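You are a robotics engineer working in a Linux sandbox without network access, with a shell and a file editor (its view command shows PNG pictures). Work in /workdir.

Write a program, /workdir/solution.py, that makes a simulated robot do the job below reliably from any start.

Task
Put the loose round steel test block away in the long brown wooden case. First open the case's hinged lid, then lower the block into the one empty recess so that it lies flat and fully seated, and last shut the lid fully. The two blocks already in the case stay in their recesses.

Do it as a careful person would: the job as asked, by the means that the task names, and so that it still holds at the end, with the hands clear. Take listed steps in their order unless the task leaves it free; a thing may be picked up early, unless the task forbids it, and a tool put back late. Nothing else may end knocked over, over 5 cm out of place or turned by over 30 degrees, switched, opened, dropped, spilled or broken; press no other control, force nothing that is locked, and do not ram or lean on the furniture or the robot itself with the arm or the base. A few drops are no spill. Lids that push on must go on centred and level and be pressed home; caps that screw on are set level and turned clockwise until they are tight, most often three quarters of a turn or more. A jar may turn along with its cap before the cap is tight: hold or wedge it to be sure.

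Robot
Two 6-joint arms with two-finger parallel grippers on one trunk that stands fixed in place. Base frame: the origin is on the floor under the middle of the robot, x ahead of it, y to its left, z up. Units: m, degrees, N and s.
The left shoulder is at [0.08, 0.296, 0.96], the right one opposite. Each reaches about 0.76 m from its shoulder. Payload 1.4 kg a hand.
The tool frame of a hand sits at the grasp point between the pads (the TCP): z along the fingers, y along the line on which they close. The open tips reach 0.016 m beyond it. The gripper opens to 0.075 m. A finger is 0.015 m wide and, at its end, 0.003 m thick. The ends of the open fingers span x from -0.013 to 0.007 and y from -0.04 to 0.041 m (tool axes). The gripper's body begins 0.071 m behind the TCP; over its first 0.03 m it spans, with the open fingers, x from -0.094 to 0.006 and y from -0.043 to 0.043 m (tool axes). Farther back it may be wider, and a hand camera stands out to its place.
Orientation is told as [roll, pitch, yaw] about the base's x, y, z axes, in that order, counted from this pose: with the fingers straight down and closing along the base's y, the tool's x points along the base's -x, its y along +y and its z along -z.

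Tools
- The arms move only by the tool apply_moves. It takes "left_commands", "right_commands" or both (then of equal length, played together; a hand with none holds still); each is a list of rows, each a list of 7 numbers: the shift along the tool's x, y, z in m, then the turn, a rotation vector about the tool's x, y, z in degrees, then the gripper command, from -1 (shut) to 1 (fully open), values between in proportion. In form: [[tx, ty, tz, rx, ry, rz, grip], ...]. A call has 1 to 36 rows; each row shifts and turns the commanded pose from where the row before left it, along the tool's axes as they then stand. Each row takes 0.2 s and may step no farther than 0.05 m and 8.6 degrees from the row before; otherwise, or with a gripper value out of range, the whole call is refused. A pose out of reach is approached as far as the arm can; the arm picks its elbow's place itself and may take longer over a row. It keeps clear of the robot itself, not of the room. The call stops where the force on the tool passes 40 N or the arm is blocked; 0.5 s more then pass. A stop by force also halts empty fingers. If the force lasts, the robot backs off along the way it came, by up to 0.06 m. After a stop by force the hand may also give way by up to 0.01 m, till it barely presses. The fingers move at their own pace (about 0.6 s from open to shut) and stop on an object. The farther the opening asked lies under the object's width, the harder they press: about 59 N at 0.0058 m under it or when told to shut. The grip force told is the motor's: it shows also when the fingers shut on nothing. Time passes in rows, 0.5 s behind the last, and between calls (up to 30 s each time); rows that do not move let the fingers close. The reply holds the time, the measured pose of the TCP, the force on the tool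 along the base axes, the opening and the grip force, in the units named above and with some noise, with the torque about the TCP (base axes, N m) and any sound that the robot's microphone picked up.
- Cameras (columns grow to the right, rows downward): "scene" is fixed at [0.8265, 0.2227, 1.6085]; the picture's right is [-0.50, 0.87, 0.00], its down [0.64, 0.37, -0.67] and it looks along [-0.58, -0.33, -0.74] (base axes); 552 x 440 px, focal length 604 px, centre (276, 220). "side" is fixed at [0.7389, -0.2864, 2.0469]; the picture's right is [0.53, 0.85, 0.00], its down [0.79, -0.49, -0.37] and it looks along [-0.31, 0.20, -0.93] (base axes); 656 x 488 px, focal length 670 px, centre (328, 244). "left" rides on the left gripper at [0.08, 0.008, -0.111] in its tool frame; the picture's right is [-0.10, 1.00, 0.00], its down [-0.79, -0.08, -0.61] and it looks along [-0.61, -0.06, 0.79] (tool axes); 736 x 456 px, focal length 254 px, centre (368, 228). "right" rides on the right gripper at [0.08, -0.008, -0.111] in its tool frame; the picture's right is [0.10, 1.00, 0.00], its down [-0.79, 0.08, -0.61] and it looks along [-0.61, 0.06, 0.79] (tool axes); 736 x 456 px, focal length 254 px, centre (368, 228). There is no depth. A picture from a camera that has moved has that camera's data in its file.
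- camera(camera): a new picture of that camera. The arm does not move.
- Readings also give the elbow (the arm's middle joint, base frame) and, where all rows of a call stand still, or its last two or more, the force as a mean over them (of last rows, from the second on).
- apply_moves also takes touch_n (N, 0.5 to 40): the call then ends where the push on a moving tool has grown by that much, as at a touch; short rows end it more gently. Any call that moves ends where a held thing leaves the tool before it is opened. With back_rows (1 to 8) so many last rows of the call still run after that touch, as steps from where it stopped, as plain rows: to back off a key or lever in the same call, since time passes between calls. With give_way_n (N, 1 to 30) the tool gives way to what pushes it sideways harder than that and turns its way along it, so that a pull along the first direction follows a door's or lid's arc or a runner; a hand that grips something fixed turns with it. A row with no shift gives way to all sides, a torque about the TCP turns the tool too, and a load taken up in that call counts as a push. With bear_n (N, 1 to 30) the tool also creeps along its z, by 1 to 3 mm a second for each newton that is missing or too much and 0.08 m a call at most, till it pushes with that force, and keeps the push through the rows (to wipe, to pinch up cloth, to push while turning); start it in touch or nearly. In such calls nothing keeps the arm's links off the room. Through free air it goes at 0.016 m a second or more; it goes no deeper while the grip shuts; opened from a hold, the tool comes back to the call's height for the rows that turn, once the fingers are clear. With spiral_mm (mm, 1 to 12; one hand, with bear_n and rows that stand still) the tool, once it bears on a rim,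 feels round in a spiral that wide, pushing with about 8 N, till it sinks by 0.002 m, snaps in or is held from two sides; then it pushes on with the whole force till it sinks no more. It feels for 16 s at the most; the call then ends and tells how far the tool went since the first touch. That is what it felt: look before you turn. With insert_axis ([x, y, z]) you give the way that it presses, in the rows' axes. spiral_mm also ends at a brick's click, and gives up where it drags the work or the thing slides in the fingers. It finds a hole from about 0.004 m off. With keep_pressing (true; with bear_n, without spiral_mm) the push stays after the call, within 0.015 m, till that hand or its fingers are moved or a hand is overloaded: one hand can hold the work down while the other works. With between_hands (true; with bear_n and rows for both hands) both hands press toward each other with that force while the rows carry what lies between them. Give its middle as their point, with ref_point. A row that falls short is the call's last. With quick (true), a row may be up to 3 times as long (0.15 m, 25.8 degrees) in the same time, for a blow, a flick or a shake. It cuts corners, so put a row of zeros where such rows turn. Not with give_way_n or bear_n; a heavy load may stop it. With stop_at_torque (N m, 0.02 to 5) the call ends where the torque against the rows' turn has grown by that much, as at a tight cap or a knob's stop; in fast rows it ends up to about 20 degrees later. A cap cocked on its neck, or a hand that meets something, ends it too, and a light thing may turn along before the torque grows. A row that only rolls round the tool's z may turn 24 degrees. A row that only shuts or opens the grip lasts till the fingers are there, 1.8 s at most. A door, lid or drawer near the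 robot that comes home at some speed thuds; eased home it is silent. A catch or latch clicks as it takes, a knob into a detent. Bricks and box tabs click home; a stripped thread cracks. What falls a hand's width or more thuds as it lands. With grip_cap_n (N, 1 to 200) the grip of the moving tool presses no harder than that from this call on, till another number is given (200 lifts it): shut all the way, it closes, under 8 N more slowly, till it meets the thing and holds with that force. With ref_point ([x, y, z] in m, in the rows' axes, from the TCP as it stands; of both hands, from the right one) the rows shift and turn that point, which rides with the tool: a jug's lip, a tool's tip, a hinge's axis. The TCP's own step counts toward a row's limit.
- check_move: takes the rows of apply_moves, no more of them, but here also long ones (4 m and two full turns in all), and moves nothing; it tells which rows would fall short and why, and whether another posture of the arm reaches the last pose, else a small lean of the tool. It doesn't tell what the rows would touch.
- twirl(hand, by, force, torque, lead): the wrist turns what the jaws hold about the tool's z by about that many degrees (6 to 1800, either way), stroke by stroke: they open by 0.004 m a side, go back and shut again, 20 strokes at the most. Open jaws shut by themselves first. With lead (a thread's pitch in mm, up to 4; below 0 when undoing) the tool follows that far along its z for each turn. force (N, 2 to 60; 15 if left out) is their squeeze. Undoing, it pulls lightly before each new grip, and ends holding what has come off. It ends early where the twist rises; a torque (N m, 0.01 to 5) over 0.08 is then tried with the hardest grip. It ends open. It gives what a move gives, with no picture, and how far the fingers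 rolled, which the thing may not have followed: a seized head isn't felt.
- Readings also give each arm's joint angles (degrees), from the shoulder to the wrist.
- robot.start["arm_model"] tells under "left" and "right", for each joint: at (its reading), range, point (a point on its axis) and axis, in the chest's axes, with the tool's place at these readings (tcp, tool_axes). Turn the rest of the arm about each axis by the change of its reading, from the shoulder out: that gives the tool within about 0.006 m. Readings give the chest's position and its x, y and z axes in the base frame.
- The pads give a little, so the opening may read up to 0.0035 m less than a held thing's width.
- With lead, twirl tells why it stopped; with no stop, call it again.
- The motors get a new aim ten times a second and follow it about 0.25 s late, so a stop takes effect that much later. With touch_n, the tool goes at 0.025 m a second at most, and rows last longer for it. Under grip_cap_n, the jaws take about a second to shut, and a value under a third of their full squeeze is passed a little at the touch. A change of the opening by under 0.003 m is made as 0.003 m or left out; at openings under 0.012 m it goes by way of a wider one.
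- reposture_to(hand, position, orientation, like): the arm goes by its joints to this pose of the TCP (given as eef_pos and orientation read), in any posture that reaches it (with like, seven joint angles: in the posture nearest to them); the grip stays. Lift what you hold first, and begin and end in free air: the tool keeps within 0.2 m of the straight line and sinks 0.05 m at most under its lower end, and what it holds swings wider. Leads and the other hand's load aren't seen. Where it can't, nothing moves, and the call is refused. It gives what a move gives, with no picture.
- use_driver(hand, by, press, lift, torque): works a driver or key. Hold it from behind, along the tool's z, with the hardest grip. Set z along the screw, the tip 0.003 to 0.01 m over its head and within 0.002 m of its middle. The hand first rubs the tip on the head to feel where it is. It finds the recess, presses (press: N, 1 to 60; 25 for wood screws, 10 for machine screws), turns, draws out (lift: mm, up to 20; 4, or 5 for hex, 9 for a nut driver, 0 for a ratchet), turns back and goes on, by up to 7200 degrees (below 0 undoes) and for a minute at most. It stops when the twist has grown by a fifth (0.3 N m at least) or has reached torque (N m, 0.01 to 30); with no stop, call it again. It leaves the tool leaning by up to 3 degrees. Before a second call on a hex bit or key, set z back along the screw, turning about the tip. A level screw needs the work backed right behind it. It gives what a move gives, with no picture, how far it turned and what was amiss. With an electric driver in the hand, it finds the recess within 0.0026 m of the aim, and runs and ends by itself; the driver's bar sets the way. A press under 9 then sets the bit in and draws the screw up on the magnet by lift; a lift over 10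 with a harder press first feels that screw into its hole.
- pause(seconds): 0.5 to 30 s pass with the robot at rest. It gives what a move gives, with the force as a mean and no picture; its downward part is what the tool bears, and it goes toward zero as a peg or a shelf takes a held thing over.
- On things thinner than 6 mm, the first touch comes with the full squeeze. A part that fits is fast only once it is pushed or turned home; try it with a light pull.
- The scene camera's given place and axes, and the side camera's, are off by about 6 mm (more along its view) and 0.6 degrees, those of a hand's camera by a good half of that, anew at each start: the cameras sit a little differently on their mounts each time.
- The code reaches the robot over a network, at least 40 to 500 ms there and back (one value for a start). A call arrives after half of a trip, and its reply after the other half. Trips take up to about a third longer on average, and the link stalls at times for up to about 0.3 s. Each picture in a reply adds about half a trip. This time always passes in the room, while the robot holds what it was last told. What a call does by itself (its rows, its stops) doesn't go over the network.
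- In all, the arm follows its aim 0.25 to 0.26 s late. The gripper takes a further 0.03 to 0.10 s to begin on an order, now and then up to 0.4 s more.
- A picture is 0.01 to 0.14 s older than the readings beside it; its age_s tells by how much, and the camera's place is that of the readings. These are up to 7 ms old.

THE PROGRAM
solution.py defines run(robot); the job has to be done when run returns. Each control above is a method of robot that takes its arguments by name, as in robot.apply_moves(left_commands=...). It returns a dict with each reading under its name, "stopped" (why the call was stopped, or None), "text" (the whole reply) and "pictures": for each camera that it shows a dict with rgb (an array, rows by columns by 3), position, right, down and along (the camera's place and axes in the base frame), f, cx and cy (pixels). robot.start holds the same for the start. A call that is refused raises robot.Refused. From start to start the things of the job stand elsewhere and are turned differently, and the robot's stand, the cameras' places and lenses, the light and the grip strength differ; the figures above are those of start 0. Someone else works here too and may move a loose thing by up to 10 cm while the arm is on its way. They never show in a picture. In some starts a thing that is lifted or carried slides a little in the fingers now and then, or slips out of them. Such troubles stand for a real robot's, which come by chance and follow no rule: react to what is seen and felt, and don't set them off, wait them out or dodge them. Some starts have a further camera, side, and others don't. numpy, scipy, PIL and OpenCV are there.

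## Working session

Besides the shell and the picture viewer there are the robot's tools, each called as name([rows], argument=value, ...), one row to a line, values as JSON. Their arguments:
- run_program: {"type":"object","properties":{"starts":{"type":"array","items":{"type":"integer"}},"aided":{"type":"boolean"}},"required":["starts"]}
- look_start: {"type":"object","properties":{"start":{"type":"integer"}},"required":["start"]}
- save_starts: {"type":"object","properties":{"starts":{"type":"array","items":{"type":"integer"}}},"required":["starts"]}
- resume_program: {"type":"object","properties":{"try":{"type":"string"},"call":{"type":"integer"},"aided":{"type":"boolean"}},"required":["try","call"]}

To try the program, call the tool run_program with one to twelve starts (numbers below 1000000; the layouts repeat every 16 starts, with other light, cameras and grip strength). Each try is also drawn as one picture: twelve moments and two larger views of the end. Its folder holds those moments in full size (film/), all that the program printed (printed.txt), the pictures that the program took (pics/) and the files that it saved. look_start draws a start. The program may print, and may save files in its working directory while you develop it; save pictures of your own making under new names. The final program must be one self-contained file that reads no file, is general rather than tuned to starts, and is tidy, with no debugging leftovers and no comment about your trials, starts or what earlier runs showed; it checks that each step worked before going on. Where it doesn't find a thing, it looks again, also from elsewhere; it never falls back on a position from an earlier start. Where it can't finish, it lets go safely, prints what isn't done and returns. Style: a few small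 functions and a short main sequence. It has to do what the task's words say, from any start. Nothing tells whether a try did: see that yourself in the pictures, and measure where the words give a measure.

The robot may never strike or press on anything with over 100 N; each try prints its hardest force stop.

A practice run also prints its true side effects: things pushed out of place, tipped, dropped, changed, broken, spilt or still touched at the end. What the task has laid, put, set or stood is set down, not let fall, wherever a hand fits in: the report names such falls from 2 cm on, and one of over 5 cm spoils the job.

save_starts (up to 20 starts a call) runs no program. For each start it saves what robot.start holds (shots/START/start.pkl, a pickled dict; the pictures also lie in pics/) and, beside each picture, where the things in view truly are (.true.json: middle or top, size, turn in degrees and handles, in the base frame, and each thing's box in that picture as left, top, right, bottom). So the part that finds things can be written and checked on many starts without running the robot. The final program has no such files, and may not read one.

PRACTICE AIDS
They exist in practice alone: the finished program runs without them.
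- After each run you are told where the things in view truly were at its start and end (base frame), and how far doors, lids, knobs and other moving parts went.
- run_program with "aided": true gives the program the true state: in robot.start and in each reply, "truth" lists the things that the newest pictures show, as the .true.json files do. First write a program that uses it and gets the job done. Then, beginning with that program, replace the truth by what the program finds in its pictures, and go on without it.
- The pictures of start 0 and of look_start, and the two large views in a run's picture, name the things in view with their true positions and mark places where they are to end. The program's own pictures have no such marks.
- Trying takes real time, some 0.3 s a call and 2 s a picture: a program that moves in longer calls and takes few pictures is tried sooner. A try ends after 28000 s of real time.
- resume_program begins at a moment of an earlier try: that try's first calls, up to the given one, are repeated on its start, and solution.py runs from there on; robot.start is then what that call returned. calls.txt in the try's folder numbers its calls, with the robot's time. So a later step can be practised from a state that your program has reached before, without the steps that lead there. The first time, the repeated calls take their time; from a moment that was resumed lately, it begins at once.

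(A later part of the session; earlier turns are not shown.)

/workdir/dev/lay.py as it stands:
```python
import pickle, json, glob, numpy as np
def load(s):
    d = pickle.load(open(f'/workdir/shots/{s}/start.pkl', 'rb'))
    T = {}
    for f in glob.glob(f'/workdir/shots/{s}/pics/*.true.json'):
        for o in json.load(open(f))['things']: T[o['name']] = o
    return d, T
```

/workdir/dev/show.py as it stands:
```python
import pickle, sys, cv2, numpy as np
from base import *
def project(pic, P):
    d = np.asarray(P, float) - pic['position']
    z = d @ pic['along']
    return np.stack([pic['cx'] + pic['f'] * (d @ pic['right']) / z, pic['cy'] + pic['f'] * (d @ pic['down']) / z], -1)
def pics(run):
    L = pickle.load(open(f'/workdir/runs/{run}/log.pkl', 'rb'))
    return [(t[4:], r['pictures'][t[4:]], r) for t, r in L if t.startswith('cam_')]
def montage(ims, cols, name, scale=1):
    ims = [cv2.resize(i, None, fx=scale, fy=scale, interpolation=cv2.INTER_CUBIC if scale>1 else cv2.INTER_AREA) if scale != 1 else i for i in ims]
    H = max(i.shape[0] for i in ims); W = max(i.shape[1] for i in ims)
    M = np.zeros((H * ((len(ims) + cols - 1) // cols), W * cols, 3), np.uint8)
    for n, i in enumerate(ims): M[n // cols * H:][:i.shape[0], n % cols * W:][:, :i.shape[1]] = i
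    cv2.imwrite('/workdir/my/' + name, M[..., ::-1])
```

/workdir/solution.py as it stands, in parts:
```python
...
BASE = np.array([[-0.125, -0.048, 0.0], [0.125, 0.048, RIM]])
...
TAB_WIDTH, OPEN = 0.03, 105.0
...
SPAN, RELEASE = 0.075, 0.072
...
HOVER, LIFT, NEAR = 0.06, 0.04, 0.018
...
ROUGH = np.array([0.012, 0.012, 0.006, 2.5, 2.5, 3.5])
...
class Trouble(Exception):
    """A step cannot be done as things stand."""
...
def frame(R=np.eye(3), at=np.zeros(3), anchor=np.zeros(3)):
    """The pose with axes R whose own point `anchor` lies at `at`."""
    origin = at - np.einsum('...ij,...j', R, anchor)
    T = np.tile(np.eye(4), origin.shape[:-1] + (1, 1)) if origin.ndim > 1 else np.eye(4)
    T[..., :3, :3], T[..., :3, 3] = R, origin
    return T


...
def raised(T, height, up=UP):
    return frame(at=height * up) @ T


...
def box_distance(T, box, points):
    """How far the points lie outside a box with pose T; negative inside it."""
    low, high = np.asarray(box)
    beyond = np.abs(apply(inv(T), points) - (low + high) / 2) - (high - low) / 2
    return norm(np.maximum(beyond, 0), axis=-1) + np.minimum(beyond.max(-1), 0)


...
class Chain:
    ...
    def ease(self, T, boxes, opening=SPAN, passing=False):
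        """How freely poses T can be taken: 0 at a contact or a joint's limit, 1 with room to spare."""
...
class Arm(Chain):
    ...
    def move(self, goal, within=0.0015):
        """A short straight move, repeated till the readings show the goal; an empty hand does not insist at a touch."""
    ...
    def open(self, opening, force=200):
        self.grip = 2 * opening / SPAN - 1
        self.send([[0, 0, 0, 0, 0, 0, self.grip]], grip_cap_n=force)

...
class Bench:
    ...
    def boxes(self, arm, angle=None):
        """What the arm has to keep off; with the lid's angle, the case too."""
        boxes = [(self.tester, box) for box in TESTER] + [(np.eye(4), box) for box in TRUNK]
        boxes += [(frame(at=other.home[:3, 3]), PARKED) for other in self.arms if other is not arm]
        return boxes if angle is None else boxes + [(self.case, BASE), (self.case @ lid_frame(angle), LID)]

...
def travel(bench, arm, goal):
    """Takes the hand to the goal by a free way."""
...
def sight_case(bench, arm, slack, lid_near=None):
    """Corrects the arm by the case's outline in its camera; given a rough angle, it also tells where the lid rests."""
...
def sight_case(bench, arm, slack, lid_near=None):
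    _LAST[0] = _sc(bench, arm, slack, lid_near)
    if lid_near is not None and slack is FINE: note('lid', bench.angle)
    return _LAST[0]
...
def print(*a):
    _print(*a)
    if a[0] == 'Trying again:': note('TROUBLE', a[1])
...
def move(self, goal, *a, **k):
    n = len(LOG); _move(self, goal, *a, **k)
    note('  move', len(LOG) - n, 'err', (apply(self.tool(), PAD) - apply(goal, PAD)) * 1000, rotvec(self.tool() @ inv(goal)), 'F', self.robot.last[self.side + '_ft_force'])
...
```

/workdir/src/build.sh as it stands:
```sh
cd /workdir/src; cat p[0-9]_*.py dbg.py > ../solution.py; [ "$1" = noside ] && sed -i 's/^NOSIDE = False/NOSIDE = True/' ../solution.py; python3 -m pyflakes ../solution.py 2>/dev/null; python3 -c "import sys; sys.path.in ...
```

run_program(starts=[646,648,641,643,644,652])

```text
start 646: the program ran to its end; ended at 340 s after 146 calls; force stops 0; side effects: none; picture: runs/035_start646/film.png
truly, at the start (base frame, m): block case lid middle [0.602, -0.068, 0.828], turned to -0.0 degrees (shut 0.0, open 105.0); middle range test block middle [0.389, 0.005, 0.806], turned -111.0 degrees; block case top [0.602, -0.068, 0.807], turned -31.0 degrees; handwheel middle [0.475, 0.35, 1.009], turned to -0.0 degrees (shut -1350.0, open 1560.0); anvil middle [0.478, 0.35, 1.129], slid to -0.0 (shut -0.03, open 0.035); load lever middle [0.516, 0.211, 0.942], turned to -0.0 degrees (shut 0.0, open 60.0); test block case middle [0.602, -0.068, 0.808], turned -31.0 degrees
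truly, at the end (base frame, m): block case lid middle [0.602, -0.068, 0.828], turned to -0.0 degrees (shut 0.0, open 105.0); middle range test block middle [0.602, -0.068, 0.813], turned -20.0 degrees; block case top [0.603, -0.068, 0.807], turned -31.0 degrees; handwheel middle [0.475, 0.35, 1.009], turned to -0.0 degrees (shut -1350.0, open 1560.0); anvil middle [0.478, 0.35, 1.129], slid to -0.0 (shut -0.03, open 0.035); load lever middle [0.516, 0.211, 0.942], turned to -0.0 degrees (shut 0.0, open 60.0)
truly, parts that move: block case lid turns from 0 (shut) to 105 (open) degrees: -0 at the start, -0 to 105 on the way, -0 at the end; handwheel turns from -1350 (shut) to 1560 (open) degrees: -0 at the start, -0 to -0 on the way, -0 at the end; anvil slides from -30 (shut) to 35 (open) mm: -0 at the start, -0 to -0 on the way, -0 at the end; load lever turns from 0 (shut) to 60 (open) degrees: -0 at the start, -0 to -0 on the way, -0 at the end; diamond indenter slides from 0 (shut) to 5 (open) mm: -0 at the start, -0 to -0 on the way, -0 at the end
DROP (-45, -25)
Trying again: dropped
Trying again: stopped in row 6 (right hand): the held thing left the tool; the commanded pose is now the measured one
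t 339.6

start 648: the program ran to its end; ended at 317 s after 125 calls; force stops 0; side effects: none; picture: runs/035_start648/film.png
truly, at the start (base frame, m): block case lid middle [0.578, -0.047, 0.828], turned to -0.0 degrees (shut 0.0, open 105.0); middle range test block middle [0.392, 0.043, 0.806], turned 95.0 degrees; block case top [0.578, -0.047, 0.807], turned -42.0 degrees; load lever middle [0.466, 0.261, 0.942], turned to -0.0 degrees (shut 0.0, open 60.0); handwheel middle [0.425, 0.4, 1.009], turned to -0.0 degrees (shut -1350.0, open 1560.0); anvil middle [0.428, 0.4, 1.129], slid to -0.0 (shut -0.03, open 0.035); test block case middle [0.578, -0.047, 0.808], turned -42.0 degrees
truly, at the end (base frame, m): block case lid middle [0.578, -0.047, 0.828], turned to -0.0 degrees (shut 0.0, open 105.0); middle range test block middle [0.58, -0.046, 0.813], turned 129.0 degrees; block case top [0.578, -0.047, 0.807], turned -42.0 degrees; handwheel middle [0.425, 0.4, 1.009], turned to -0.0 degrees (shut -1350.0, open 1560.0); load lever middle [0.466, 0.261, 0.942], turned to -0.0 degrees (shut 0.0, open 60.0); anvil middle [0.428, 0.4, 1.129], slid to -0.0 (shut -0.03, open 0.035)
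truly, parts that move: block case lid turns from 0 (shut) to 105 (open) degrees: -0 at the start, -0 to 105 on the way, -0 at the end; load lever turns from 0 (shut) to 60 (open) degrees: -0 at the start, -0 to -0 on the way, -0 at the end; handwheel turns from -1350 (shut) to 1560 (open) degrees: -0 at the start, -0 to -0 on the way, -0 at the end; anvil slides from -30 (shut) to 35 (open) mm: -0 at the start, -0 to -0 on the way, -0 at the end; diamond indenter slides from 0 (shut) to 5 (open) mm: -0 at the start, -0 to -0 on the way, -0 at the end
Trying again: the block does not show as expected
DROP (70, -10)
Trying again: dropped
t 316.5

start 641: the program ran to its end; ended at 325 s after 139 calls; force stops 0; side effects: none; picture: runs/035_start641/film.png
truly, at the start (base frame, m): block case lid middle [0.569, -0.037, 0.828], turned to -0.0 degrees (shut 0.0, open 105.0); middle range test block middle [0.352, 0.025, 0.806], turned 111.0 degrees; block case top [0.569, -0.037, 0.807], turned -79.0 degrees; load lever middle [0.466, 0.261, 0.942], turned to -0.0 degrees (shut 0.0, open 60.0); handwheel middle [0.425, 0.4, 1.009], turned to -0.0 degrees (shut -1350.0, open 1560.0); anvil middle [0.428, 0.4, 1.129], slid to -0.0 (shut -0.03, open 0.035); test block case middle [0.569, -0.037, 0.808], turned -79.0 degrees
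truly, at the end (base frame, m): block case lid middle [0.569, -0.037, 0.828], turned to -0.0 degrees (shut 0.0, open 105.0); middle range test block middle [0.569, -0.037, 0.813], turned 124.0 degrees; block case top [0.569, -0.037, 0.807], turned -79.0 degrees; handwheel middle [0.425, 0.4, 1.009], turned to -0.0 degrees (shut -1350.0, open 1560.0); load lever middle [0.466, 0.261, 0.942], turned to -0.0 degrees (shut 0.0, open 60.0); anvil middle [0.428, 0.4, 1.129], slid to -0.0 (shut -0.03, open 0.035)
truly, parts that move: block case lid turns from 0 (shut) to 105 (open) degrees: -0 at the start, -0 to 105 on the way, -0 at the end; load lever turns from 0 (shut) to 60 (open) degrees: -0 at the start, -0 to -0 on the way, -0 at the end; handwheel turns from -1350 (shut) to 1560 (open) degrees: -0 at the start, -0 to -0 on the way, -0 at the end; anvil slides from -30 (shut) to 35 (open) mm: -0 at the start, -0 to -0 on the way, -0 at the end
Trying again: stopped in row 16 (right hand): the held thing left the tool; the commanded pose is now the measured one
t 324.1

start 643: the program ran to its end; ended at 299 s after 134 calls; force stops 0; side effects: none; picture: runs/035_start643/film.png
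truly, at the start (base frame, m): block case lid middle [0.492, -0.015, 0.828], turned to -0.0 degrees (shut 0.0, open 105.0); middle range test block middle [0.36, -0.046, 0.806], turned 9.0 degrees; block case top [0.492, -0.015, 0.807], turned -103.0 degrees; load lever middle [0.466, 0.161, 0.942], turned to -0.0 degrees (shut 0.0, open 60.0); handwheel middle [0.425, 0.3, 1.009], turned to -0.0 degrees (shut -1350.0, open 1560.0); anvil middle [0.428, 0.3, 1.129], slid to -0.0 (shut -0.03, open 0.035); test block case middle [0.492, -0.015, 0.808], turned -103.0 degrees; load dial middle [0.45, 0.172, 1.41], turned to 60.0 degrees (shut -60.0, open 60.0)
truly, at the end (base frame, m): block case lid middle [0.492, -0.015, 0.828], turned to -0.0 degrees (shut 0.0, open 105.0); middle range test block middle [0.493, -0.016, 0.813], turned 33.0 degrees; block case top [0.492, -0.015, 0.807], turned -103.0 degrees; handwheel middle [0.425, 0.3, 1.009], turned to -0.0 degrees (shut -1350.0, open 1560.0); anvil middle [0.428, 0.3, 1.129], slid to -0.0 (shut -0.03, open 0.035); load lever middle [0.466, 0.161, 0.942], turned to -0.0 degrees (shut 0.0, open 60.0); waste beaker middle [0.485, 0.604, 0.831], turned -140.0 degrees; test block case middle [0.492, -0.015, 0.808], turned -103.0 degrees
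truly, parts that move: block case lid turns from 0 (shut) to 105 (open) degrees: -0 at the start, -0 to 105 on the way, -0 at the end; load lever turns from 0 (shut) to 60 (open) degrees: -0 at the start, -0 to -0 on the way, -0 at the end; handwheel turns from -1350 (shut) to 1560 (open) degrees: -0 at the start, -0 to -0 on the way, -0 at the end; anvil slides from -30 (shut) to 35 (open) mm: -0 at the start, -0 to -0 on the way, -0 at the end; load dial turns from -60 (shut) to 60 (open) degrees: 60 at the start, 60 to 60 on the way, 60 at the end
Trying again: the block does not show as expected
DROP (40, 0)
Trying again: dropped
t 298.8

start 644: the program ran to its end; ended at 386 s after 147 calls; force stops 0; side effects: none; picture: runs/035_start644/film.png
truly, at the start (base frame, m): block case lid middle [0.582, 0.173, 0.828], turned to -0.0 degrees (shut 0.0, open 105.0); middle range test block middle [0.358, 0.079, 0.806], turned 68.0 degrees; block case top [0.582, 0.173, 0.807], turned -70.0 degrees; load lever middle [0.466, 0.311, 0.942], turned to -0.0 degrees (shut 0.0, open 60.0); handwheel middle [0.424, 0.45, 1.009], turned to -0.0 degrees (shut -1350.0, open 1560.0); anvil middle [0.428, 0.45, 1.129], slid to -0.0 (shut -0.03, open 0.035); magnifying glass middle [0.67, -0.169, 0.809], turned 5.0 degrees; diamond indenter middle [0.428, 0.45, 1.256], slid to -0.0 (shut 0.0, open 0.005); test block case middle [0.582, 0.173, 0.808], turned -70.0 degrees
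truly, at the end (base frame, m): block case lid middle [0.582, 0.173, 0.828], turned to -0.0 degrees (shut 0.0, open 105.0); block case top [0.582, 0.173, 0.807], turned -70.0 degrees; handwheel middle [0.424, 0.45, 1.009], turned to -0.0 degrees (shut -1350.0, open 1560.0); load lever middle [0.466, 0.311, 0.942], turned to -0.0 degrees (shut 0.0, open 60.0); anvil middle [0.428, 0.45, 1.129], slid to -0.0 (shut -0.03, open 0.035); diamond indenter middle [0.428, 0.45, 1.256], slid to -0.0 (shut 0.0, open 0.005)
truly, parts that move: block case lid turns from 0 (shut) to 105 (open) degrees: -0 at the start, -0 to 105 on the way, -0 at the end; load lever turns from 0 (shut) to 60 (open) degrees: -0 at the start, -0 to -0 on the way, -0 at the end; handwheel turns from -1350 (shut) to 1560 (open) degrees: -0 at the start, -0 to -0 on the way, -0 at the end; anvil slides from -30 (shut) to 35 (open) mm: -0 at the start, -0 to -0 on the way, -0 at the end; diamond indenter slides from 0 (shut) to 5 (open) mm: -0 at the start, -0 to -0 on the way, -0 at the end; spare wall switch turns from 0 (shut) to 10 (open) degrees: -0 at the start, -0 to -0 on the way, -0 at the end
DROP (0, -58)
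Trying again: dropped
Trying again: stopped in row 19 (left hand): the held thing left the tool; the commanded pose is now the measured one
t 385.0

start 652: the program ran to its end; ended at 289 s after 111 calls; force stops 0; side effects: none; picture: runs/035_start652/film.png
truly, at the start (base frame, m): block case lid middle [0.55, -0.014, 0.828], turned to -0.0 degrees (shut 0.0, open 105.0); middle range test block middle [0.365, -0.027, 0.806], turned -127.0 degrees; block case top [0.55, -0.014, 0.807], turned -58.0 degrees; load lever middle [0.466, 0.161, 0.942], turned to -0.0 degrees (shut 0.0, open 60.0); handwheel middle [0.425, 0.3, 1.009], turned to -0.0 degrees (shut -1350.0, open 1560.0); anvil middle [0.428, 0.3, 1.129], slid to -0.0 (shut -0.03, open 0.035); test block case middle [0.55, -0.014, 0.808], turned -58.0 degrees; load dial middle [0.45, 0.172, 1.41], turned to 60.0 degrees (shut -60.0, open 60.0)
truly, at the end (base frame, m): block case lid middle [0.55, -0.014, 0.828], turned to -0.0 degrees (shut 0.0, open 105.0); middle range test block middle [0.55, -0.017, 0.813], turned -31.0 degrees; block case top [0.55, -0.014, 0.807], turned -58.0 degrees; handwheel middle [0.425, 0.3, 1.009], turned to -0.0 degrees (shut -1350.0, open 1560.0); anvil middle [0.428, 0.3, 1.129], slid to -0.0 (shut -0.03, open 0.035); load lever middle [0.466, 0.161, 0.942], turned to -0.0 degrees (shut 0.0, open 60.0); waste beaker middle [0.485, 0.604, 0.831], turned -140.0 degrees
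truly, parts that move: block case lid turns from 0 (shut) to 105 (open) degrees: -0 at the start, -0 to 105 on the way, -0 at the end; load lever turns from 0 (shut) to 60 (open) degrees: -0 at the start, -0 to -0 on the way, -0 at the end; handwheel turns from -1350 (shut) to 1560 (open) degrees: -0 at the start, -0 to -0 on the way, -0 at the end; anvil slides from -30 (shut) to 35 (open) mm: -0 at the start, -0 to -0 on the way, -0 at the end; load dial turns from -60 (shut) to 60 (open) degrees: 60 at the start, 60 to 60 on the way, 60 at the end
DROP (-20, -22)
Trying again: dropped
t 287.8
```

```bash
cd /workdir/src; python3 brief.py 035; python3 endpics.py 035; cat endpics.py
```

```text
641(1): w0.24 | r0.91t45 | #11 T:LEFT | #19 False [ 3.1 -4.7] nb 1 1 | #22 False [ 4.6 -5.7 0.2] nb 2 1 | #28 True [-0.8 -1. 0.1] nb 1 1 | ~
643(3): w-0.19 | r0.91t45 | #11b0.39 | #11 T:the block does not show as | #16 T:dropped | l0.21t50 | #19 False [33.3 -5.8 9. ] nb 3 1 | #25 True [0.7 0.8 0.1] nb 1 1 | ~
644(4): w0.28 | l0.91t45 | #12 T:dropped | blk0.69 | blk0.69 | blk0.66 | l0.53t30 | #17 False [ -3.6 -55.9 5.6] nb 2 2 | #19 T:LEFT | #22 False [-5.9 -9.4 0.2] nb 1 0 | #28 True [ 1.8 -2.4] nb 1 0
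646(6): w0.33 | r0.91t45 | #12 T:dropped | #15 False [-33.3 -37.2 10.8] nb 1 1 | #17c0.56 | #21 False [ 3.3 5. -0.2] nb 1 1 | #24 False [ 3.8 5. -0.1] nb 1 2 | r0.58t44 | #26 T:LEFT | #29 True [-0.5 0.4 -0. ] nb 1 2 | ~
648(8): w-0.32 | r0.91t45 | #11b0.43 | #11 T:the block does not show as | #16 T:dropped | blk0.7 | blk0.69 | blk0.67 | #21 False [70.5 -5.8 12.2] nb 1 14 | #27 True [ 0.7 2.2 -0.1] nb 1 1 | ~
652(12): w-0.23 | r0.91t40 | #12 T:dropped | #15 False [-13.5 -17.5 4.6] nb 2 1 | r0.53t36 | #21 True [ 3.7 -2.3 0.1] nb 1 1 | ~
import sys,glob,json,re,cv2,numpy as np
sys.path.insert(0,'/workdir/dev')
from show import montage, project
from lay import load
ims=[]
for run in sorted(sum((glob.glob(f'/workdir/runs/{a}_start*') for a in sys.argv[1:]),[]),key=lambda p:int(p.split('start')[1])):
    s=int(run.split('start')[1]); c=np.array(load(s%16)[1]['test block case']['centre'])
    fs=sorted(glob.glob(run+'/pics/*_side.png')) or sorted(glob.glob(run+'/pics/*_scene.png'))
    fs=sorted(glob.glob(run+'/pics/*_scene.png'))
    allp=sorted(glob.glob(run+'/pics/*.png'))
    before=[p for p in allp if p<fs[-2] and ('left' in p or 'right' in p)][-1]
    im=cv2.imread(before)[...,::-1]; im=cv2.resize(im[20:330,130:600],(364,240),interpolation=cv2.INTER_AREA).copy()
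    cv2.putText(im,str(s),(4,22),0,.8,(255,255,0),2)
    j=json.load(open(fs[-1][:-3]+'json')); j={k:np.array(v) for k,v in j.items() if k in('position','along','right','down','cx','cy','f')}
    u,v=project(j,c+[0,0,.02]); e=cv2.getRectSubPix(cv2.imread(fs[-1]),(240,240),(float(u),float(v)))[...,::-1]
    ims.append(np.hstack([im,cv2.resize(e,(140,240//1)) if 0 else np.pad(cv2.resize(e,(140,140),interpolation=cv2.INTER_AREA),((50,50),(0,0),(0,0)))]))
montage(ims,4,'ends.png')
```

View /workdir/my/ends.png

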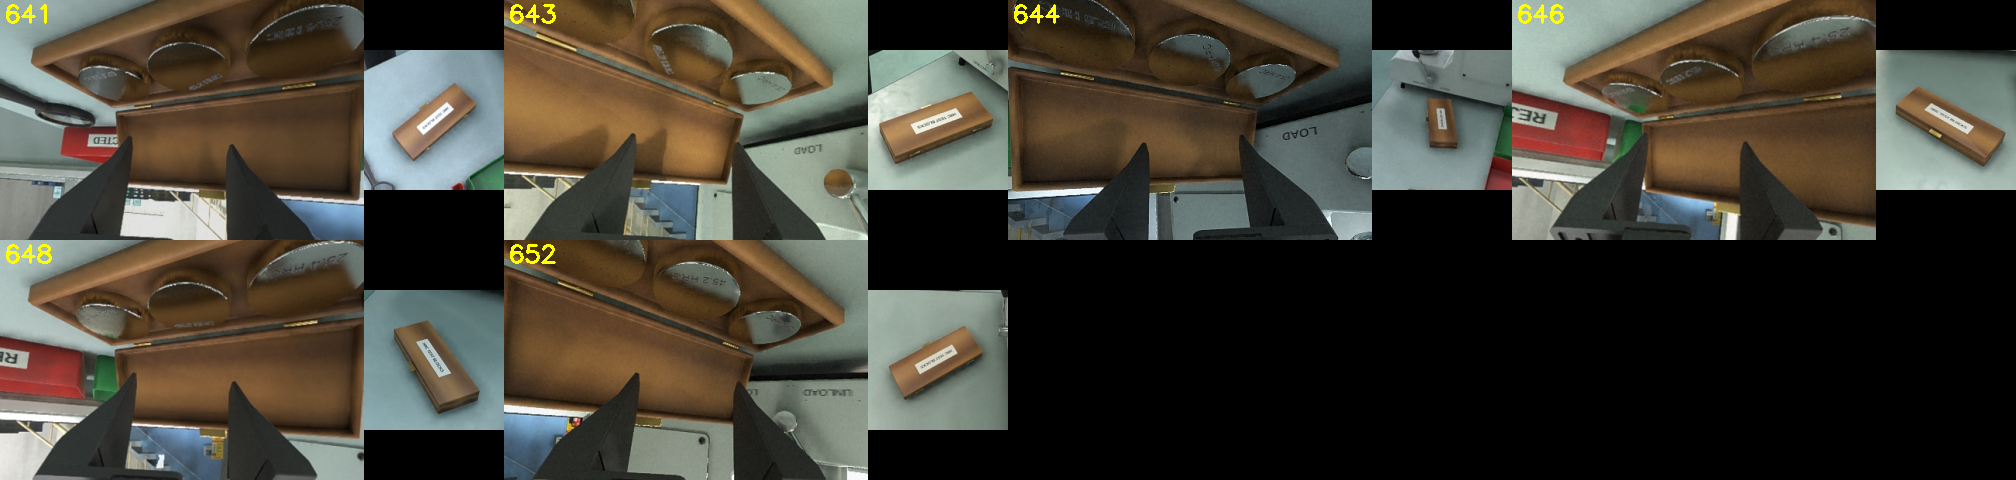

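```bash
cd /workdir/src; cp p[0-9]_*.py bak/; cat > hook5.py <<'EOF'

_pd, _dropped = put_down, []
def put_down(bench, way):
    if _dropped or box_distance(bench.case, BASE, way.goal) > 0: return _pd(bench, way)
    arm = way.arm; rng = np.random.default_rng(int(bench.robot.start['pictures']['scene']['rgb'].sum()))
    for _ in range(200):
        off = np.r_[rng.uniform([-0.11, -0.055], [0.11, 0.015]), 0]
        goal = frame(at=bench.case[:3, :3] @ off) @ raised(way.place, LIFT)
        if norm(off) > 0.02 and arm.ease(goal, bench.boxes(arm, OPEN)) > 0.4: break
    bench.tries += 1; _dropped.append(1)
    travel(bench, arm, goal); sight_case(bench, arm, ROUGH); arm.move(goal)
    arm.open(SPAN); print('DROP', (off * 1000).round())
    raise Trouble('dropped')
EOF
sh build.sh; cat hook5.py >> ../solution.py; python3 -c "import sys; sys.path.insert(0,'/workdir'); import solution"
```

```text
(no output)
```

run_program(starts=[656,658,661,663,665,666,667,669,670,671])

```text
start 656: the program ran to its end; ended at 282 s after 119 calls; force stops 0; side effects: none; picture: runs/036_start656/film.png
truly, at the start (base frame, m): block case lid middle [0.433, -0.206, 0.828], turned to -0.0 degrees (shut 0.0, open 105.0); middle range test block middle [0.406, 0.053, 0.806], turned -10.0 degrees; block case top [0.433, -0.206, 0.807], turned -6.0 degrees; load lever middle [0.466, 0.261, 0.942], turned to -0.0 degrees (shut 0.0, open 60.0); handwheel middle [0.425, 0.4, 1.009], turned to -0.0 degrees (shut -1350.0, open 1560.0); anvil middle [0.428, 0.4, 1.129], slid to -0.0 (shut -0.03, open 0.035); test block case middle [0.433, -0.206, 0.808], turned -6.0 degrees
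truly, at the end (base frame, m): block case lid middle [0.433, -0.206, 0.828], turned to -0.0 degrees (shut 0.0, open 105.0); middle range test block middle [0.433, -0.208, 0.813], turned 136.0 degrees; block case top [0.433, -0.206, 0.807], turned -6.0 degrees; handwheel middle [0.425, 0.4, 1.009], turned to -0.0 degrees (shut -1350.0, open 1560.0); load lever middle [0.466, 0.261, 0.942], turned to -0.0 degrees (shut 0.0, open 60.0); test block case middle [0.433, -0.206, 0.808], turned -6.0 degrees
truly, parts that move: block case lid turns from 0 (shut) to 105 (open) degrees: -0 at the start, -0 to 105 on the way, -0 at the end; load lever turns from 0 (shut) to 60 (open) degrees: -0 at the start, -0 to -0 on the way, -0 at the end; handwheel turns from -1350 (shut) to 1560 (open) degrees: -0 at the start, -0 to -0 on the way, -0 at the end; anvil slides from -30 (shut) to 35 (open) mm: -0 at the start, -0 to -0 on the way, -0 at the end; diamond indenter slides from 0 (shut) to 5 (open) mm: -0 at the start, -0 to -0 on the way, -0 at the end
DROP [ 48. -33.   0.]
Trying again: dropped
t 282.0

start 658: the program ran to its end; ended at 354 s after 144 calls; force stops 0; side effects: none; picture: runs/036_start658/film.png
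truly, at the start (base frame, m): block case lid middle [0.488, -0.13, 0.828], turned to -0.0 degrees (shut 0.0, open 105.0); middle range test block middle [0.581, 0.139, 0.806], turned 115.0 degrees; block case top [0.487, -0.131, 0.807], turned 130.0 degrees; test block case middle [0.487, -0.131, 0.808], turned 130.0 degrees; magnifying glass middle [0.531, -0.346, 0.809], turned -40.0 degrees
truly, at the end (base frame, m): block case lid middle [0.488, -0.131, 0.828], turned to -0.0 degrees (shut 0.0, open 105.0); middle range test block middle [0.489, -0.129, 0.813], turned -4.0 degrees; block case top [0.487, -0.131, 0.807], turned 130.0 degrees; high range test block middle [0.439, -0.073, 0.813], turned 130.0 degrees; test block case middle [0.487, -0.131, 0.808], turned 130.0 degrees; low range test block middle [0.535, -0.189, 0.813], turned 130.0 degrees; magnifying glass middle [0.531, -0.346, 0.809], turned -40.0 degrees
truly, parts that move: block case lid turns from 0 (shut) to 105 (open) degrees: -0 at the start, -0 to 105 on the way, -0 at the end; load lever turns from 0 (shut) to 60 (open) degrees: -0 at the start, -0 to -0 on the way, -0 at the end; handwheel turns from -1350 (shut) to 1560 (open) degrees: -0 at the start, -0 to -0 on the way, -0 at the end; anvil slides from -30 (shut) to 35 (open) mm: -0 at the start, -0 to -0 on the way, -0 at the end
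Trying again: the block does not show as expected
DROP [ 82. -47.   0.]
Trying again: dropped
t 353.1

start 661: the program ran to its end; ended at 292 s after 131 calls; force stops 0; side effects: none; picture: runs/036_start661/film.png
truly, at the start (base frame, m): block case lid middle [0.631, 0.015, 0.828], turned to -0.0 degrees (shut 0.0, open 105.0); middle range test block middle [0.441, -0.043, 0.806], turned 119.0 degrees; block case top [0.631, 0.015, 0.807], turned -143.0 degrees; load lever middle [0.516, 0.211, 0.942], turned to -0.0 degrees (shut 0.0, open 60.0); handwheel middle [0.475, 0.35, 1.009], turned to -0.0 degrees (shut -1350.0, open 1560.0); anvil middle [0.478, 0.35, 1.129], slid to -0.0 (shut -0.03, open 0.035); test block case middle [0.631, 0.015, 0.808], turned -143.0 degrees; load dial middle [0.5, 0.222, 1.41], turned to 60.0 degrees (shut -60.0, open 60.0)
truly, at the end (base frame, m): block case lid middle [0.631, 0.016, 0.828], turned to -0.0 degrees (shut 0.0, open 105.0); block case top [0.631, 0.015, 0.807], turned -143.0 degrees; handwheel middle [0.475, 0.35, 1.009], turned to -0.0 degrees (shut -1350.0, open 1560.0); anvil middle [0.478, 0.35, 1.129], slid to -0.0 (shut -0.03, open 0.035); load lever middle [0.516, 0.211, 0.942], turned to -0.0 degrees (shut 0.0, open 60.0)
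truly, parts that move: block case lid turns from 0 (shut) to 105 (open) degrees: -0 at the start, -0 to 105 on the way, -0 at the end; load lever turns from 0 (shut) to 60 (open) degrees: -0 at the start, -0 to -0 on the way, -0 at the end; handwheel turns from -1350 (shut) to 1560 (open) degrees: -0 at the start, -0 to -0 on the way, -0 at the end; anvil slides from -30 (shut) to 35 (open) mm: -0 at the start, -0 to -0 on the way, -0 at the end; load dial turns from -60 (shut) to 60 (open) degrees: 60 at the start, 60 to 60 on the way, 60 at the end
DROP [ 14. -45.   0.]
Trying again: dropped
Trying again: stopped in row 17 (left hand): the held thing left the tool; the commanded pose is now the measured one
t 291.3

start 663: the program ran to its end; ended at 281 s after 122 calls; force stops 0; side effects: none; picture: runs/036_start663/film.png
truly, at the start (base frame, m): block case lid middle [0.422, -0.196, 0.828], turned to -0.0 degrees (shut 0.0, open 105.0); middle range test block middle [0.409, -0.025, 0.806], turned -176.0 degrees; block case top [0.422, -0.196, 0.807], turned -4.0 degrees; handwheel middle [0.424, 0.35, 1.009], turned to -0.0 degrees (shut -1350.0, open 1560.0); anvil middle [0.428, 0.35, 1.129], slid to -0.0 (shut -0.03, open 0.035); test block case middle [0.422, -0.196, 0.808], turned -4.0 degrees; load lever middle [0.466, 0.211, 0.942], turned to -0.0 degrees (shut 0.0, open 60.0); waste beaker middle [0.485, 0.654, 0.831], turned -140.0 degrees; water beaker middle [0.49, 0.717, 0.831], turned -138.0 degrees; bottle cap middle [0.497, 0.77, 0.888], turned -98.0 degrees; chrome electrolyte bottle middle [0.497, 0.77, 0.847], turned -98.0 degrees
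truly, at the end (base frame, m): block case lid middle [0.422, -0.196, 0.828], turned to -0.0 degrees (shut 0.0, open 105.0); middle range test block middle [0.421, -0.196, 0.813], turned -69.0 degrees; block case top [0.422, -0.196, 0.807], turned -4.0 degrees; handwheel middle [0.424, 0.35, 1.009], turned to -0.0 degrees (shut -1350.0, open 1560.0); load lever middle [0.466, 0.211, 0.942], turned to -0.0 degrees (shut 0.0, open 60.0); test block case middle [0.422, -0.196, 0.808], turned -4.0 degrees
truly, parts that move: block case lid turns from 0 (shut) to 105 (open) degrees: -0 at the start, -0 to 105 on the way, -0 at the end; handwheel turns from -1350 (shut) to 1560 (open) degrees: -0 at the start, -0 to -0 on the way, -0 at the end; anvil slides from -30 (shut) to 35 (open) mm: -0 at the start, -0 to -0 on the way, -0 at the end; load lever turns from 0 (shut) to 60 (open) degrees: -0 at the start, -0 to -0 on the way, -0 at the end; diamond indenter slides from 0 (shut) to 5 (open) mm: -0 at the start, -0 to -0 on the way, -0 at the end
Trying again: no free way for the right arm
t 280.2

start 665: the program ran to its end; ended at 302 s after 127 calls; force stops 0; side effects: none; picture: runs/036_start665/film.png
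truly, at the start (base frame, m): block case lid middle [0.517, -0.151, 0.828], turned to -0.0 degrees (shut 0.0, open 105.0); middle range test block middle [0.418, 0.01, 0.806], turned 40.0 degrees; block case top [0.517, -0.15, 0.807], turned 0.0 degrees; load lever middle [0.466, 0.261, 0.942], turned to -0.0 degrees (shut 0.0, open 60.0); handwheel middle [0.425, 0.4, 1.009], turned to -0.0 degrees (shut -1350.0, open 1560.0); anvil middle [0.428, 0.4, 1.129], slid to -0.0 (shut -0.03, open 0.035); test block case middle [0.517, -0.15, 0.808], turned 0.0 degrees
truly, at the end (base frame, m): block case lid middle [0.517, -0.15, 0.828], turned to -0.0 degrees (shut 0.0, open 105.0); middle range test block middle [0.517, -0.151, 0.813], turned 140.0 degrees; block case top [0.517, -0.15, 0.807], turned 0.0 degrees; handwheel middle [0.425, 0.4, 1.009], turned to -0.0 degrees (shut -1350.0, open 1560.0); load lever middle [0.466, 0.261, 0.942], turned to -0.0 degrees (shut 0.0, open 60.0); anvil middle [0.428, 0.4, 1.129], slid to -0.0 (shut -0.03, open 0.035); test block case middle [0.517, -0.15, 0.808], turned 0.0 degrees
truly, parts that move: block case lid turns from 0 (shut) to 105 (open) degrees: -0 at the start, -0 to 105 on the way, -0 at the end; load lever turns from 0 (shut) to 60 (open) degrees: -0 at the start, -0 to -0 on the way, -0 at the end; handwheel turns from -1350 (shut) to 1560 (open) degrees: -0 at the start, -0 to -0 on the way, -0 at the end; anvil slides from -30 (shut) to 35 (open) mm: -0 at the start, -0 to -0 on the way, -0 at the end; diamond indenter slides from 0 (shut) to 5 (open) mm: -0 at the start, -0 to -0 on the way, -0 at the end
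DROP [-38.  -3.   0.]
Trying again: dropped
t 301.1

start 666: the program ran to its end; ended at 392 s after 166 calls; force stops 0; side effects: none; picture: runs/036_start666/film.png
truly, at the start (base frame, m): block case lid middle [0.553, -0.11, 0.828], turned to -0.0 degrees (shut 0.0, open 105.0); middle range test block middle [0.454, 0.065, 0.806], turned -63.0 degrees; block case top [0.553, -0.11, 0.807], turned 25.0 degrees; handwheel middle [0.475, 0.35, 1.009], turned to -0.0 degrees (shut -1350.0, open 1560.0); anvil middle [0.478, 0.35, 1.129], slid to -0.0 (shut -0.03, open 0.035); load lever middle [0.516, 0.211, 0.942], turned to -0.0 degrees (shut 0.0, open 60.0); test block case middle [0.553, -0.11, 0.808], turned 25.0 degrees
truly, at the end (base frame, m): block case lid middle [0.555, -0.109, 0.828], turned to -0.0 degrees (shut 0.0, open 105.0); block case top [0.554, -0.108, 0.807], turned 25.0 degrees; handwheel middle [0.475, 0.35, 1.009], turned to -0.0 degrees (shut -1350.0, open 1560.0); anvil middle [0.478, 0.35, 1.129], slid to -0.0 (shut -0.03, open 0.035); load lever middle [0.516, 0.211, 0.942], turned to -0.0 degrees (shut 0.0, open 60.0); test block case middle [0.554, -0.108, 0.808], turned 25.0 degrees
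truly, parts that move: block case lid turns from 0 (shut) to 105 (open) degrees: -0 at the start, -0 to 105 on the way, -0 at the end; handwheel turns from -1350 (shut) to 1560 (open) degrees: -0 at the start, -0 to -0 on the way, -0 at the end; anvil slides from -30 (shut) to 35 (open) mm: -0 at the start, -0 to -0 on the way, -0 at the end; load lever turns from 0 (shut) to 60 (open) degrees: -0 at the start, -0 to -0 on the way, -0 at the end
Trying again: stopped in row 9 (right hand): the held thing left the tool; the commanded pose is now the measured one
Trying again: the case does not show as expected
DROP [  7. -50.   0.]
Trying again: dropped
t 390.9

start 667: the program ran to its end; ended at 430 s after 153 calls; force stops 0; side effects: none; picture: runs/036_start667/film.png
truly, at the start (base frame, m): block case lid middle [0.555, 0.015, 0.828], turned to -0.0 degrees (shut 0.0, open 105.0); middle range test block middle [0.365, 0.116, 0.806], turned 15.0 degrees; block case top [0.555, 0.015, 0.807], turned -117.0 degrees; load lever middle [0.466, 0.261, 0.942], turned to -0.0 degrees (shut 0.0, open 60.0); handwheel middle [0.424, 0.4, 1.009], turned to -0.0 degrees (shut -1350.0, open 1560.0); anvil middle [0.428, 0.4, 1.129], slid to -0.0 (shut -0.03, open 0.035); magnifying glass middle [0.693, -0.27, 0.809], turned 5.0 degrees; test block case middle [0.555, 0.015, 0.808], turned -117.0 degrees
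truly, at the end (base frame, m): block case lid middle [0.555, 0.015, 0.828], turned to -0.0 degrees (shut 0.0, open 105.0); block case top [0.555, 0.015, 0.807], turned -117.0 degrees; handwheel middle [0.424, 0.4, 1.009], turned to -0.0 degrees (shut -1350.0, open 1560.0); load lever middle [0.466, 0.261, 0.942], turned to -0.0 degrees (shut 0.0, open 60.0); anvil middle [0.428, 0.4, 1.129], slid to -0.0 (shut -0.03, open 0.035)
truly, parts that move: block case lid turns from 0 (shut) to 105 (open) degrees: -0 at the start, -0 to 105 on the way, -0 at the end; load lever turns from 0 (shut) to 60 (open) degrees: -0 at the start, -0 to -0 on the way, -0 at the end; handwheel turns from -1350 (shut) to 1560 (open) degrees: -0 at the start, -0 to -0 on the way, -0 at the end; anvil slides from -30 (shut) to 35 (open) mm: -0 at the start, -0 to -0 on the way, -0 at the end
DROP [94. -8.  0.]
Trying again: dropped
Trying again: the fingers missed the block
t 429.5

start 669: the program ran to its end; ended at 367 s after 140 calls; force stops 0; side effects: none; picture: runs/036_start669/film.png
truly, at the start (base frame, m): block case lid middle [0.524, -0.083, 0.828], turned to -0.0 degrees (shut 0.0, open 105.0); middle range test block middle [0.431, 0.053, 0.806], turned 9.0 degrees; block case top [0.524, -0.082, 0.807], turned -6.0 degrees; load lever middle [0.466, 0.261, 0.942], turned to -0.0 degrees (shut 0.0, open 60.0); test block case middle [0.524, -0.082, 0.808], turned -6.0 degrees; handwheel middle [0.425, 0.4, 1.009], turned to -0.0 degrees (shut -1350.0, open 1560.0); anvil middle [0.428, 0.4, 1.129], slid to -0.0 (shut -0.03, open 0.035)
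truly, at the end (base frame, m): block case lid middle [0.524, -0.082, 0.828], turned to -0.0 degrees (shut 0.0, open 105.0); middle range test block middle [0.523, -0.081, 0.813], turned 60.0 degrees; block case top [0.524, -0.082, 0.807], turned -6.0 degrees; handwheel middle [0.425, 0.4, 1.009], turned to -0.0 degrees (shut -1350.0, open 1560.0); load lever middle [0.466, 0.261, 0.942], turned to -0.0 degrees (shut 0.0, open 60.0); anvil middle [0.428, 0.4, 1.129], slid to -0.0 (shut -0.03, open 0.035); test block case middle [0.524, -0.082, 0.808], turned -6.0 degrees
truly, parts that move: block case lid turns from 0 (shut) to 105 (open) degrees: -0 at the start, -0 to 105 on the way, -0 at the end; load lever turns from 0 (shut) to 60 (open) degrees: -0 at the start, -0 to -0 on the way, -0 at the end; handwheel turns from -1350 (shut) to 1560 (open) degrees: -0 at the start, -0 to -0 on the way, -0 at the end; anvil slides from -30 (shut) to 35 (open) mm: -0 at the start, -0 to -0 on the way, -0 at the end
DROP [ 31. -13.   0.]
Trying again: dropped
t 365.9

start 670: the program ran to its end; ended at 428 s after 163 calls; force stops 0; side effects: none; picture: runs/036_start670/film.png
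truly, at the start (base frame, m): block case lid middle [0.507, -0.049, 0.828], turned to -0.0 degrees (shut 0.0, open 105.0); middle range test block middle [0.442, 0.158, 0.806], turned -87.0 degrees; block case top [0.507, -0.049, 0.807], turned 177.0 degrees; load lever middle [0.516, 0.311, 0.942], turned to -0.0 degrees (shut 0.0, open 60.0); handwheel middle [0.475, 0.45, 1.009], turned to -0.0 degrees (shut -1350.0, open 1560.0); test block case middle [0.507, -0.049, 0.808], turned 177.0 degrees; anvil middle [0.478, 0.45, 1.129], slid to -0.0 (shut -0.03, open 0.035)
truly, at the end (base frame, m): block case lid middle [0.507, -0.049, 0.828], turned to -0.0 degrees (shut 0.0, open 105.0); block case top [0.507, -0.049, 0.807], turned 177.0 degrees; handwheel middle [0.475, 0.45, 1.009], turned to -0.0 degrees (shut -1350.0, open 1560.0); load lever middle [0.516, 0.311, 0.942], turned to -0.0 degrees (shut 0.0, open 60.0); test block case middle [0.507, -0.049, 0.808], turned 177.0 degrees
truly, parts that move: block case lid turns from 0 (shut) to 105 (open) degrees: -0 at the start, -0 to 105 on the way, -0 at the end; load lever turns from 0 (shut) to 60 (open) degrees: -0 at the start, -0 to -0 on the way, -0 at the end; handwheel turns from -1350 (shut) to 1560 (open) degrees: -0 at the start, -0 to -0 on the way, -0 at the end; anvil slides from -30 (shut) to 35 (open) mm: -0 at the start, -0 to -0 on the way, -0 at the end
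DROP [47.  1.  0.]
Trying again: dropped
Trying again: stopped in row 6 (left hand): the held thing left the tool; the commanded pose is now the measured one
Trying again: stopped in row 7 (left hand): the held thing left the tool; the commanded pose is now the measured one
t 427.1

start 671: the program ran to its end; ended at 308 s after 118 calls; force stops 0; side effects: none; picture: runs/036_start671/film.png
truly, at the start (base frame, m): block case lid middle [0.576, 0.032, 0.828], turned to -0.0 degrees (shut 0.0, open 105.0); middle range test block middle [0.373, -0.143, 0.806], turned -22.0 degrees; block case top [0.576, 0.032, 0.807], turned -37.0 degrees; load lever middle [0.466, 0.261, 0.942], turned to -0.0 degrees (shut 0.0, open 60.0); handwheel middle [0.425, 0.4, 1.009], turned to -0.0 degrees (shut -1350.0, open 1560.0); anvil middle [0.428, 0.4, 1.129], slid to -0.0 (shut -0.03, open 0.035); test block case middle [0.576, 0.032, 0.808], turned -37.0 degrees
truly, at the end (base frame, m): block case lid middle [0.576, 0.032, 0.828], turned to -0.0 degrees (shut 0.0, open 105.0); middle range test block middle [0.576, 0.032, 0.813], turned 76.0 degrees; block case top [0.576, 0.032, 0.807], turned -37.0 degrees; handwheel middle [0.425, 0.4, 1.009], turned to -0.0 degrees (shut -1350.0, open 1560.0); load lever middle [0.466, 0.261, 0.942], turned to -0.0 degrees (shut 0.0, open 60.0); anvil middle [0.428, 0.4, 1.129], slid to -0.0 (shut -0.03, open 0.035)
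truly, parts that move: block case lid turns from 0 (shut) to 105 (open) degrees: -0 at the start, -0 to 105 on the way, -0 at the end; load lever turns from 0 (shut) to 60 (open) degrees: -0 at the start, -0 to -0 on the way, -0 at the end; handwheel turns from -1350 (shut) to 1560 (open) degrees: -0 at the start, -0 to -0 on the way, -0 at the end; anvil slides from -30 (shut) to 35 (open) mm: -0 at the start, -0 to -0 on the way, -0 at the end; diamond indenter slides from 0 (shut) to 5 (open) mm: -0 at the start, -0 to -0 on the way, -0 at the end
DROP [  4. -45.   0.]
Trying again: dropped
t 306.9
```

```bash
cd /workdir/src; python3 brief.py 036; python3 endpics.py 036
```

```text
656(0): w-0.1 | w0.08 | r0.92t40 | #13 T:dropped | #16 False [ 38.1 -65.1 3.4] nb 1 17 | #18c0.60 | #22 True [-0.4 -2.5] nb 1 0
658(2): w-0.37 | l0.65t45 | #11b0.50 | #11 T:the block does not show as | #16 T:dropped | r0.4t30 relay | #19 False [ 81.5 -55. 4.8] nb 1 2 | l0.65t45 | #25 True [ 2.9 -3.6 0.1] nb 2 1
661(5): w0.26 | l0.91t45 | #12 T:dropped | l0.32t30 relay | #15 False [ 15.3 -45.2 9. ] nb 3 0 | #21 True [-0.3 -0.9 -0. ] nb 0 1 | ~ | #27 T:LEFT
663(7): w0.11 | w-0.1 | r0.86t0 | #12 T:no free way for the right  | #20 True [-0.1 -1.2] nb 2 0 | ~
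665(9): w-0.22 | r0.57t0 | #12 T:dropped | #15 False [-28.6 -1.9 7.8] nb 1 1 | #21 True [-0.2 -1.4] nb 1 1
666(10): w0.32 | r0.91t45 | ~ | #7 T:LEFT | ~ | #13c0.47 | #13 T:the case does not show as  | #24 T:dropped | r0.4t35 | #27 False [ 7.8 -59.1 4.9] nb 1 2 | #33 True [ 1.3 -0.8] nb 1 1
667(11): w0.17 | r0.91t45 | #12 T:dropped | blk0.67 | blk0.63 | #17 False [-64.3 -12.3 11.8] nb 1 17? | #19 T:the fingers missed the blo | blk0.66 | blk0.61 | r0.68t45 | #24 False [ 92.2 -10.4 12.1] nb 7 13 | l0.66t35 | #30 True [-2.9 3.7 -0.2] nb 8 0
669(13): w-0.18 | l0.29t45 | l0.42t45 relay | r0.62t30 | #16 T:dropped | #19b0.67 | #19 False [14.8 -8.3 6.4] nb 0 1 | #25 True [-2.1 0.1] nb 1 1
670(14): w0.21 | l0.91t45 | #12 T:dropped | r0.5t0 | #15 False [21.4 7.3 6.6] nb 0 0 | l0.66t37 | #17 T:LEFT | r0.57t0 | #20 False [28.2 -0.7 7.8] nb 0 0 | #22 T:LEFT | r0.12t45 | #25 False [37.1 -9.8 8.5] nb 5 2 | #31 True [-0.6 4.] nb 1 1 | ~
671(15): w0.36 | r0.91t45 | #12 T:dropped | #15 False [ 2.8 -58.5 5.2] nb 2 3 | #21 True [-0.6 -1.6 0.1] nb 0 2
```

View /workdir/my/ends.png

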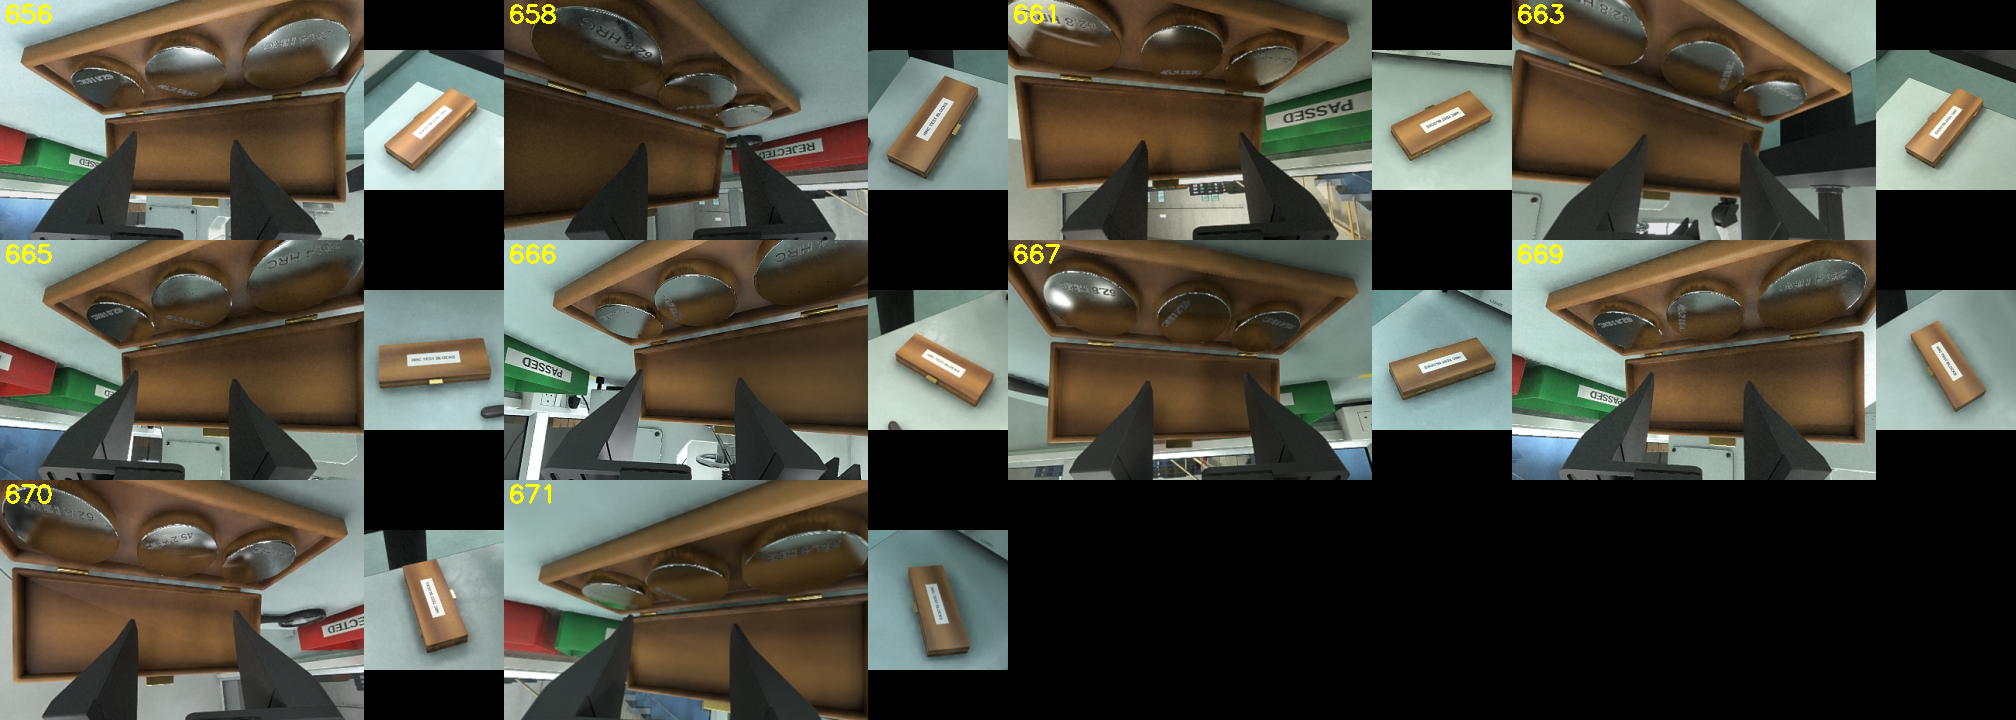

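```bash
cd /workdir/src; python3 rep.py 036_start667 q 13 14 17 18 19 24 | sed -n '20,75p' | cut -c1-130
```

```text
find_block [594.7  77.9   0. ] 0.97
find_block [527.4 -56.2   0. ] 0.98
find_block [371.3 106.3   0. ] 0.94
plan_carry left 0.92 [561.   10.8 807. ] tilt 40
plan_carry left 0.92 [561.   10.8 807. ] tilt 40
  grip 0.0749 0.1
plan_route left [0.7 0.7 2.3]
 fit#10 block 0.87 n96 aNone [-5.3  2.5  1.1] [-1.9 -0.3  0.1]
 fit#11 block 0.92 n96 aNone [-0.4  1.7  1.1] [-0.3  0.   0. ]
  grip 0.0626 54.8
plan_route left [1.4 1.1 1.1]
 fit#12 case 0.73 n383 a105.0 [-1.  -4.4  3. ] [-0.2  0.   1.2]
  grip 0.0749 0.0
TROUBLE dropped
plan_route left [1.4 0.9 0.9]
find_case [ 559.    11.  -117.3] 105.0 0.81
find_block [587.5  73.5   0. ] 0.67
plan_route left [0.6 0.6 1.4]
plan_route left [0.7 0.7 0.9]
find_case [ 560.8   11.  -116. ] 105.0 0.81
find_block [587.5  75.5   0. ] 0.63
plan_route right [0.9 0.9 2.4]
plan_route right [1.7 0.9 0.9]
find_case [ 561.    10.8 -116.7] 105.0 0.81
find_block [555.7  51.3   0. ] 0.77
plan_carry right 0.92 [561.   10.8 807. ] tilt 40
  grip 0.0749 0.1
plan_route left [0.7 0.7 1.9]
 fit#17 case 0.66 n408 a105.0 [-5.1  1.3  3.4] [-2.9 -1.2  0.7]
 fit#17 block 0.79 n96 aNone [23.2 22.5 11.8] [-0.8 -0.4  0. ]
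seated False [-64.3 -12.3  11.8]
nb 1 17?
plan_route left [1.6 0.9 0.9]
plan_carry left 0.92 [561.   10.8 807. ] tilt 40
  grip 0.0749 0.1
plan_route left [0.8 0.8 1.8]
 fit#18 case 0.77 n459 a105.0 [-5.1  1.7  4.5] [-2.5 -1.1  1.9]
 fit#19 case 0.67 n442 a105.0 [ 1.9  1.9 -0.4] [-0.6 -0.2 -1.2]
  grip 0.0 37.6
TROUBLE the fingers missed the block
  grip 0.05 0.1
plan_route left [1.7 0.9 0.9]
find_case [ 560.8   11.  -118.8] 105.0 0.8
find_block [595.5  73.6   0. ] 0.66
plan_route left [0.7 0.7 1.4]
plan_route left [0.6 0.6 0.9]
find_case [ 560.8   11.  -116.7] 105.0 0.8
find_block [593.5  73.6   0. ] 0.61
plan_route right [0.9 0.9 2.4]
plan_route right [1.8 0.9 0.9]
find_case [ 560.8   12.5 -118. ] 105.0 0.8
find_block [482.4 -67.1   0. ] 0.77
plan_carry right 0.68 [560.8  12.5 807. ] tilt 45
  grip 0.0749 0.1
plan_route right [0.8 0.8 1.9]
 fit#24 case 0.88 n296 a105.0 [-2.3 -0.6 -7.7] [-3.6  1.3  2.8]
```

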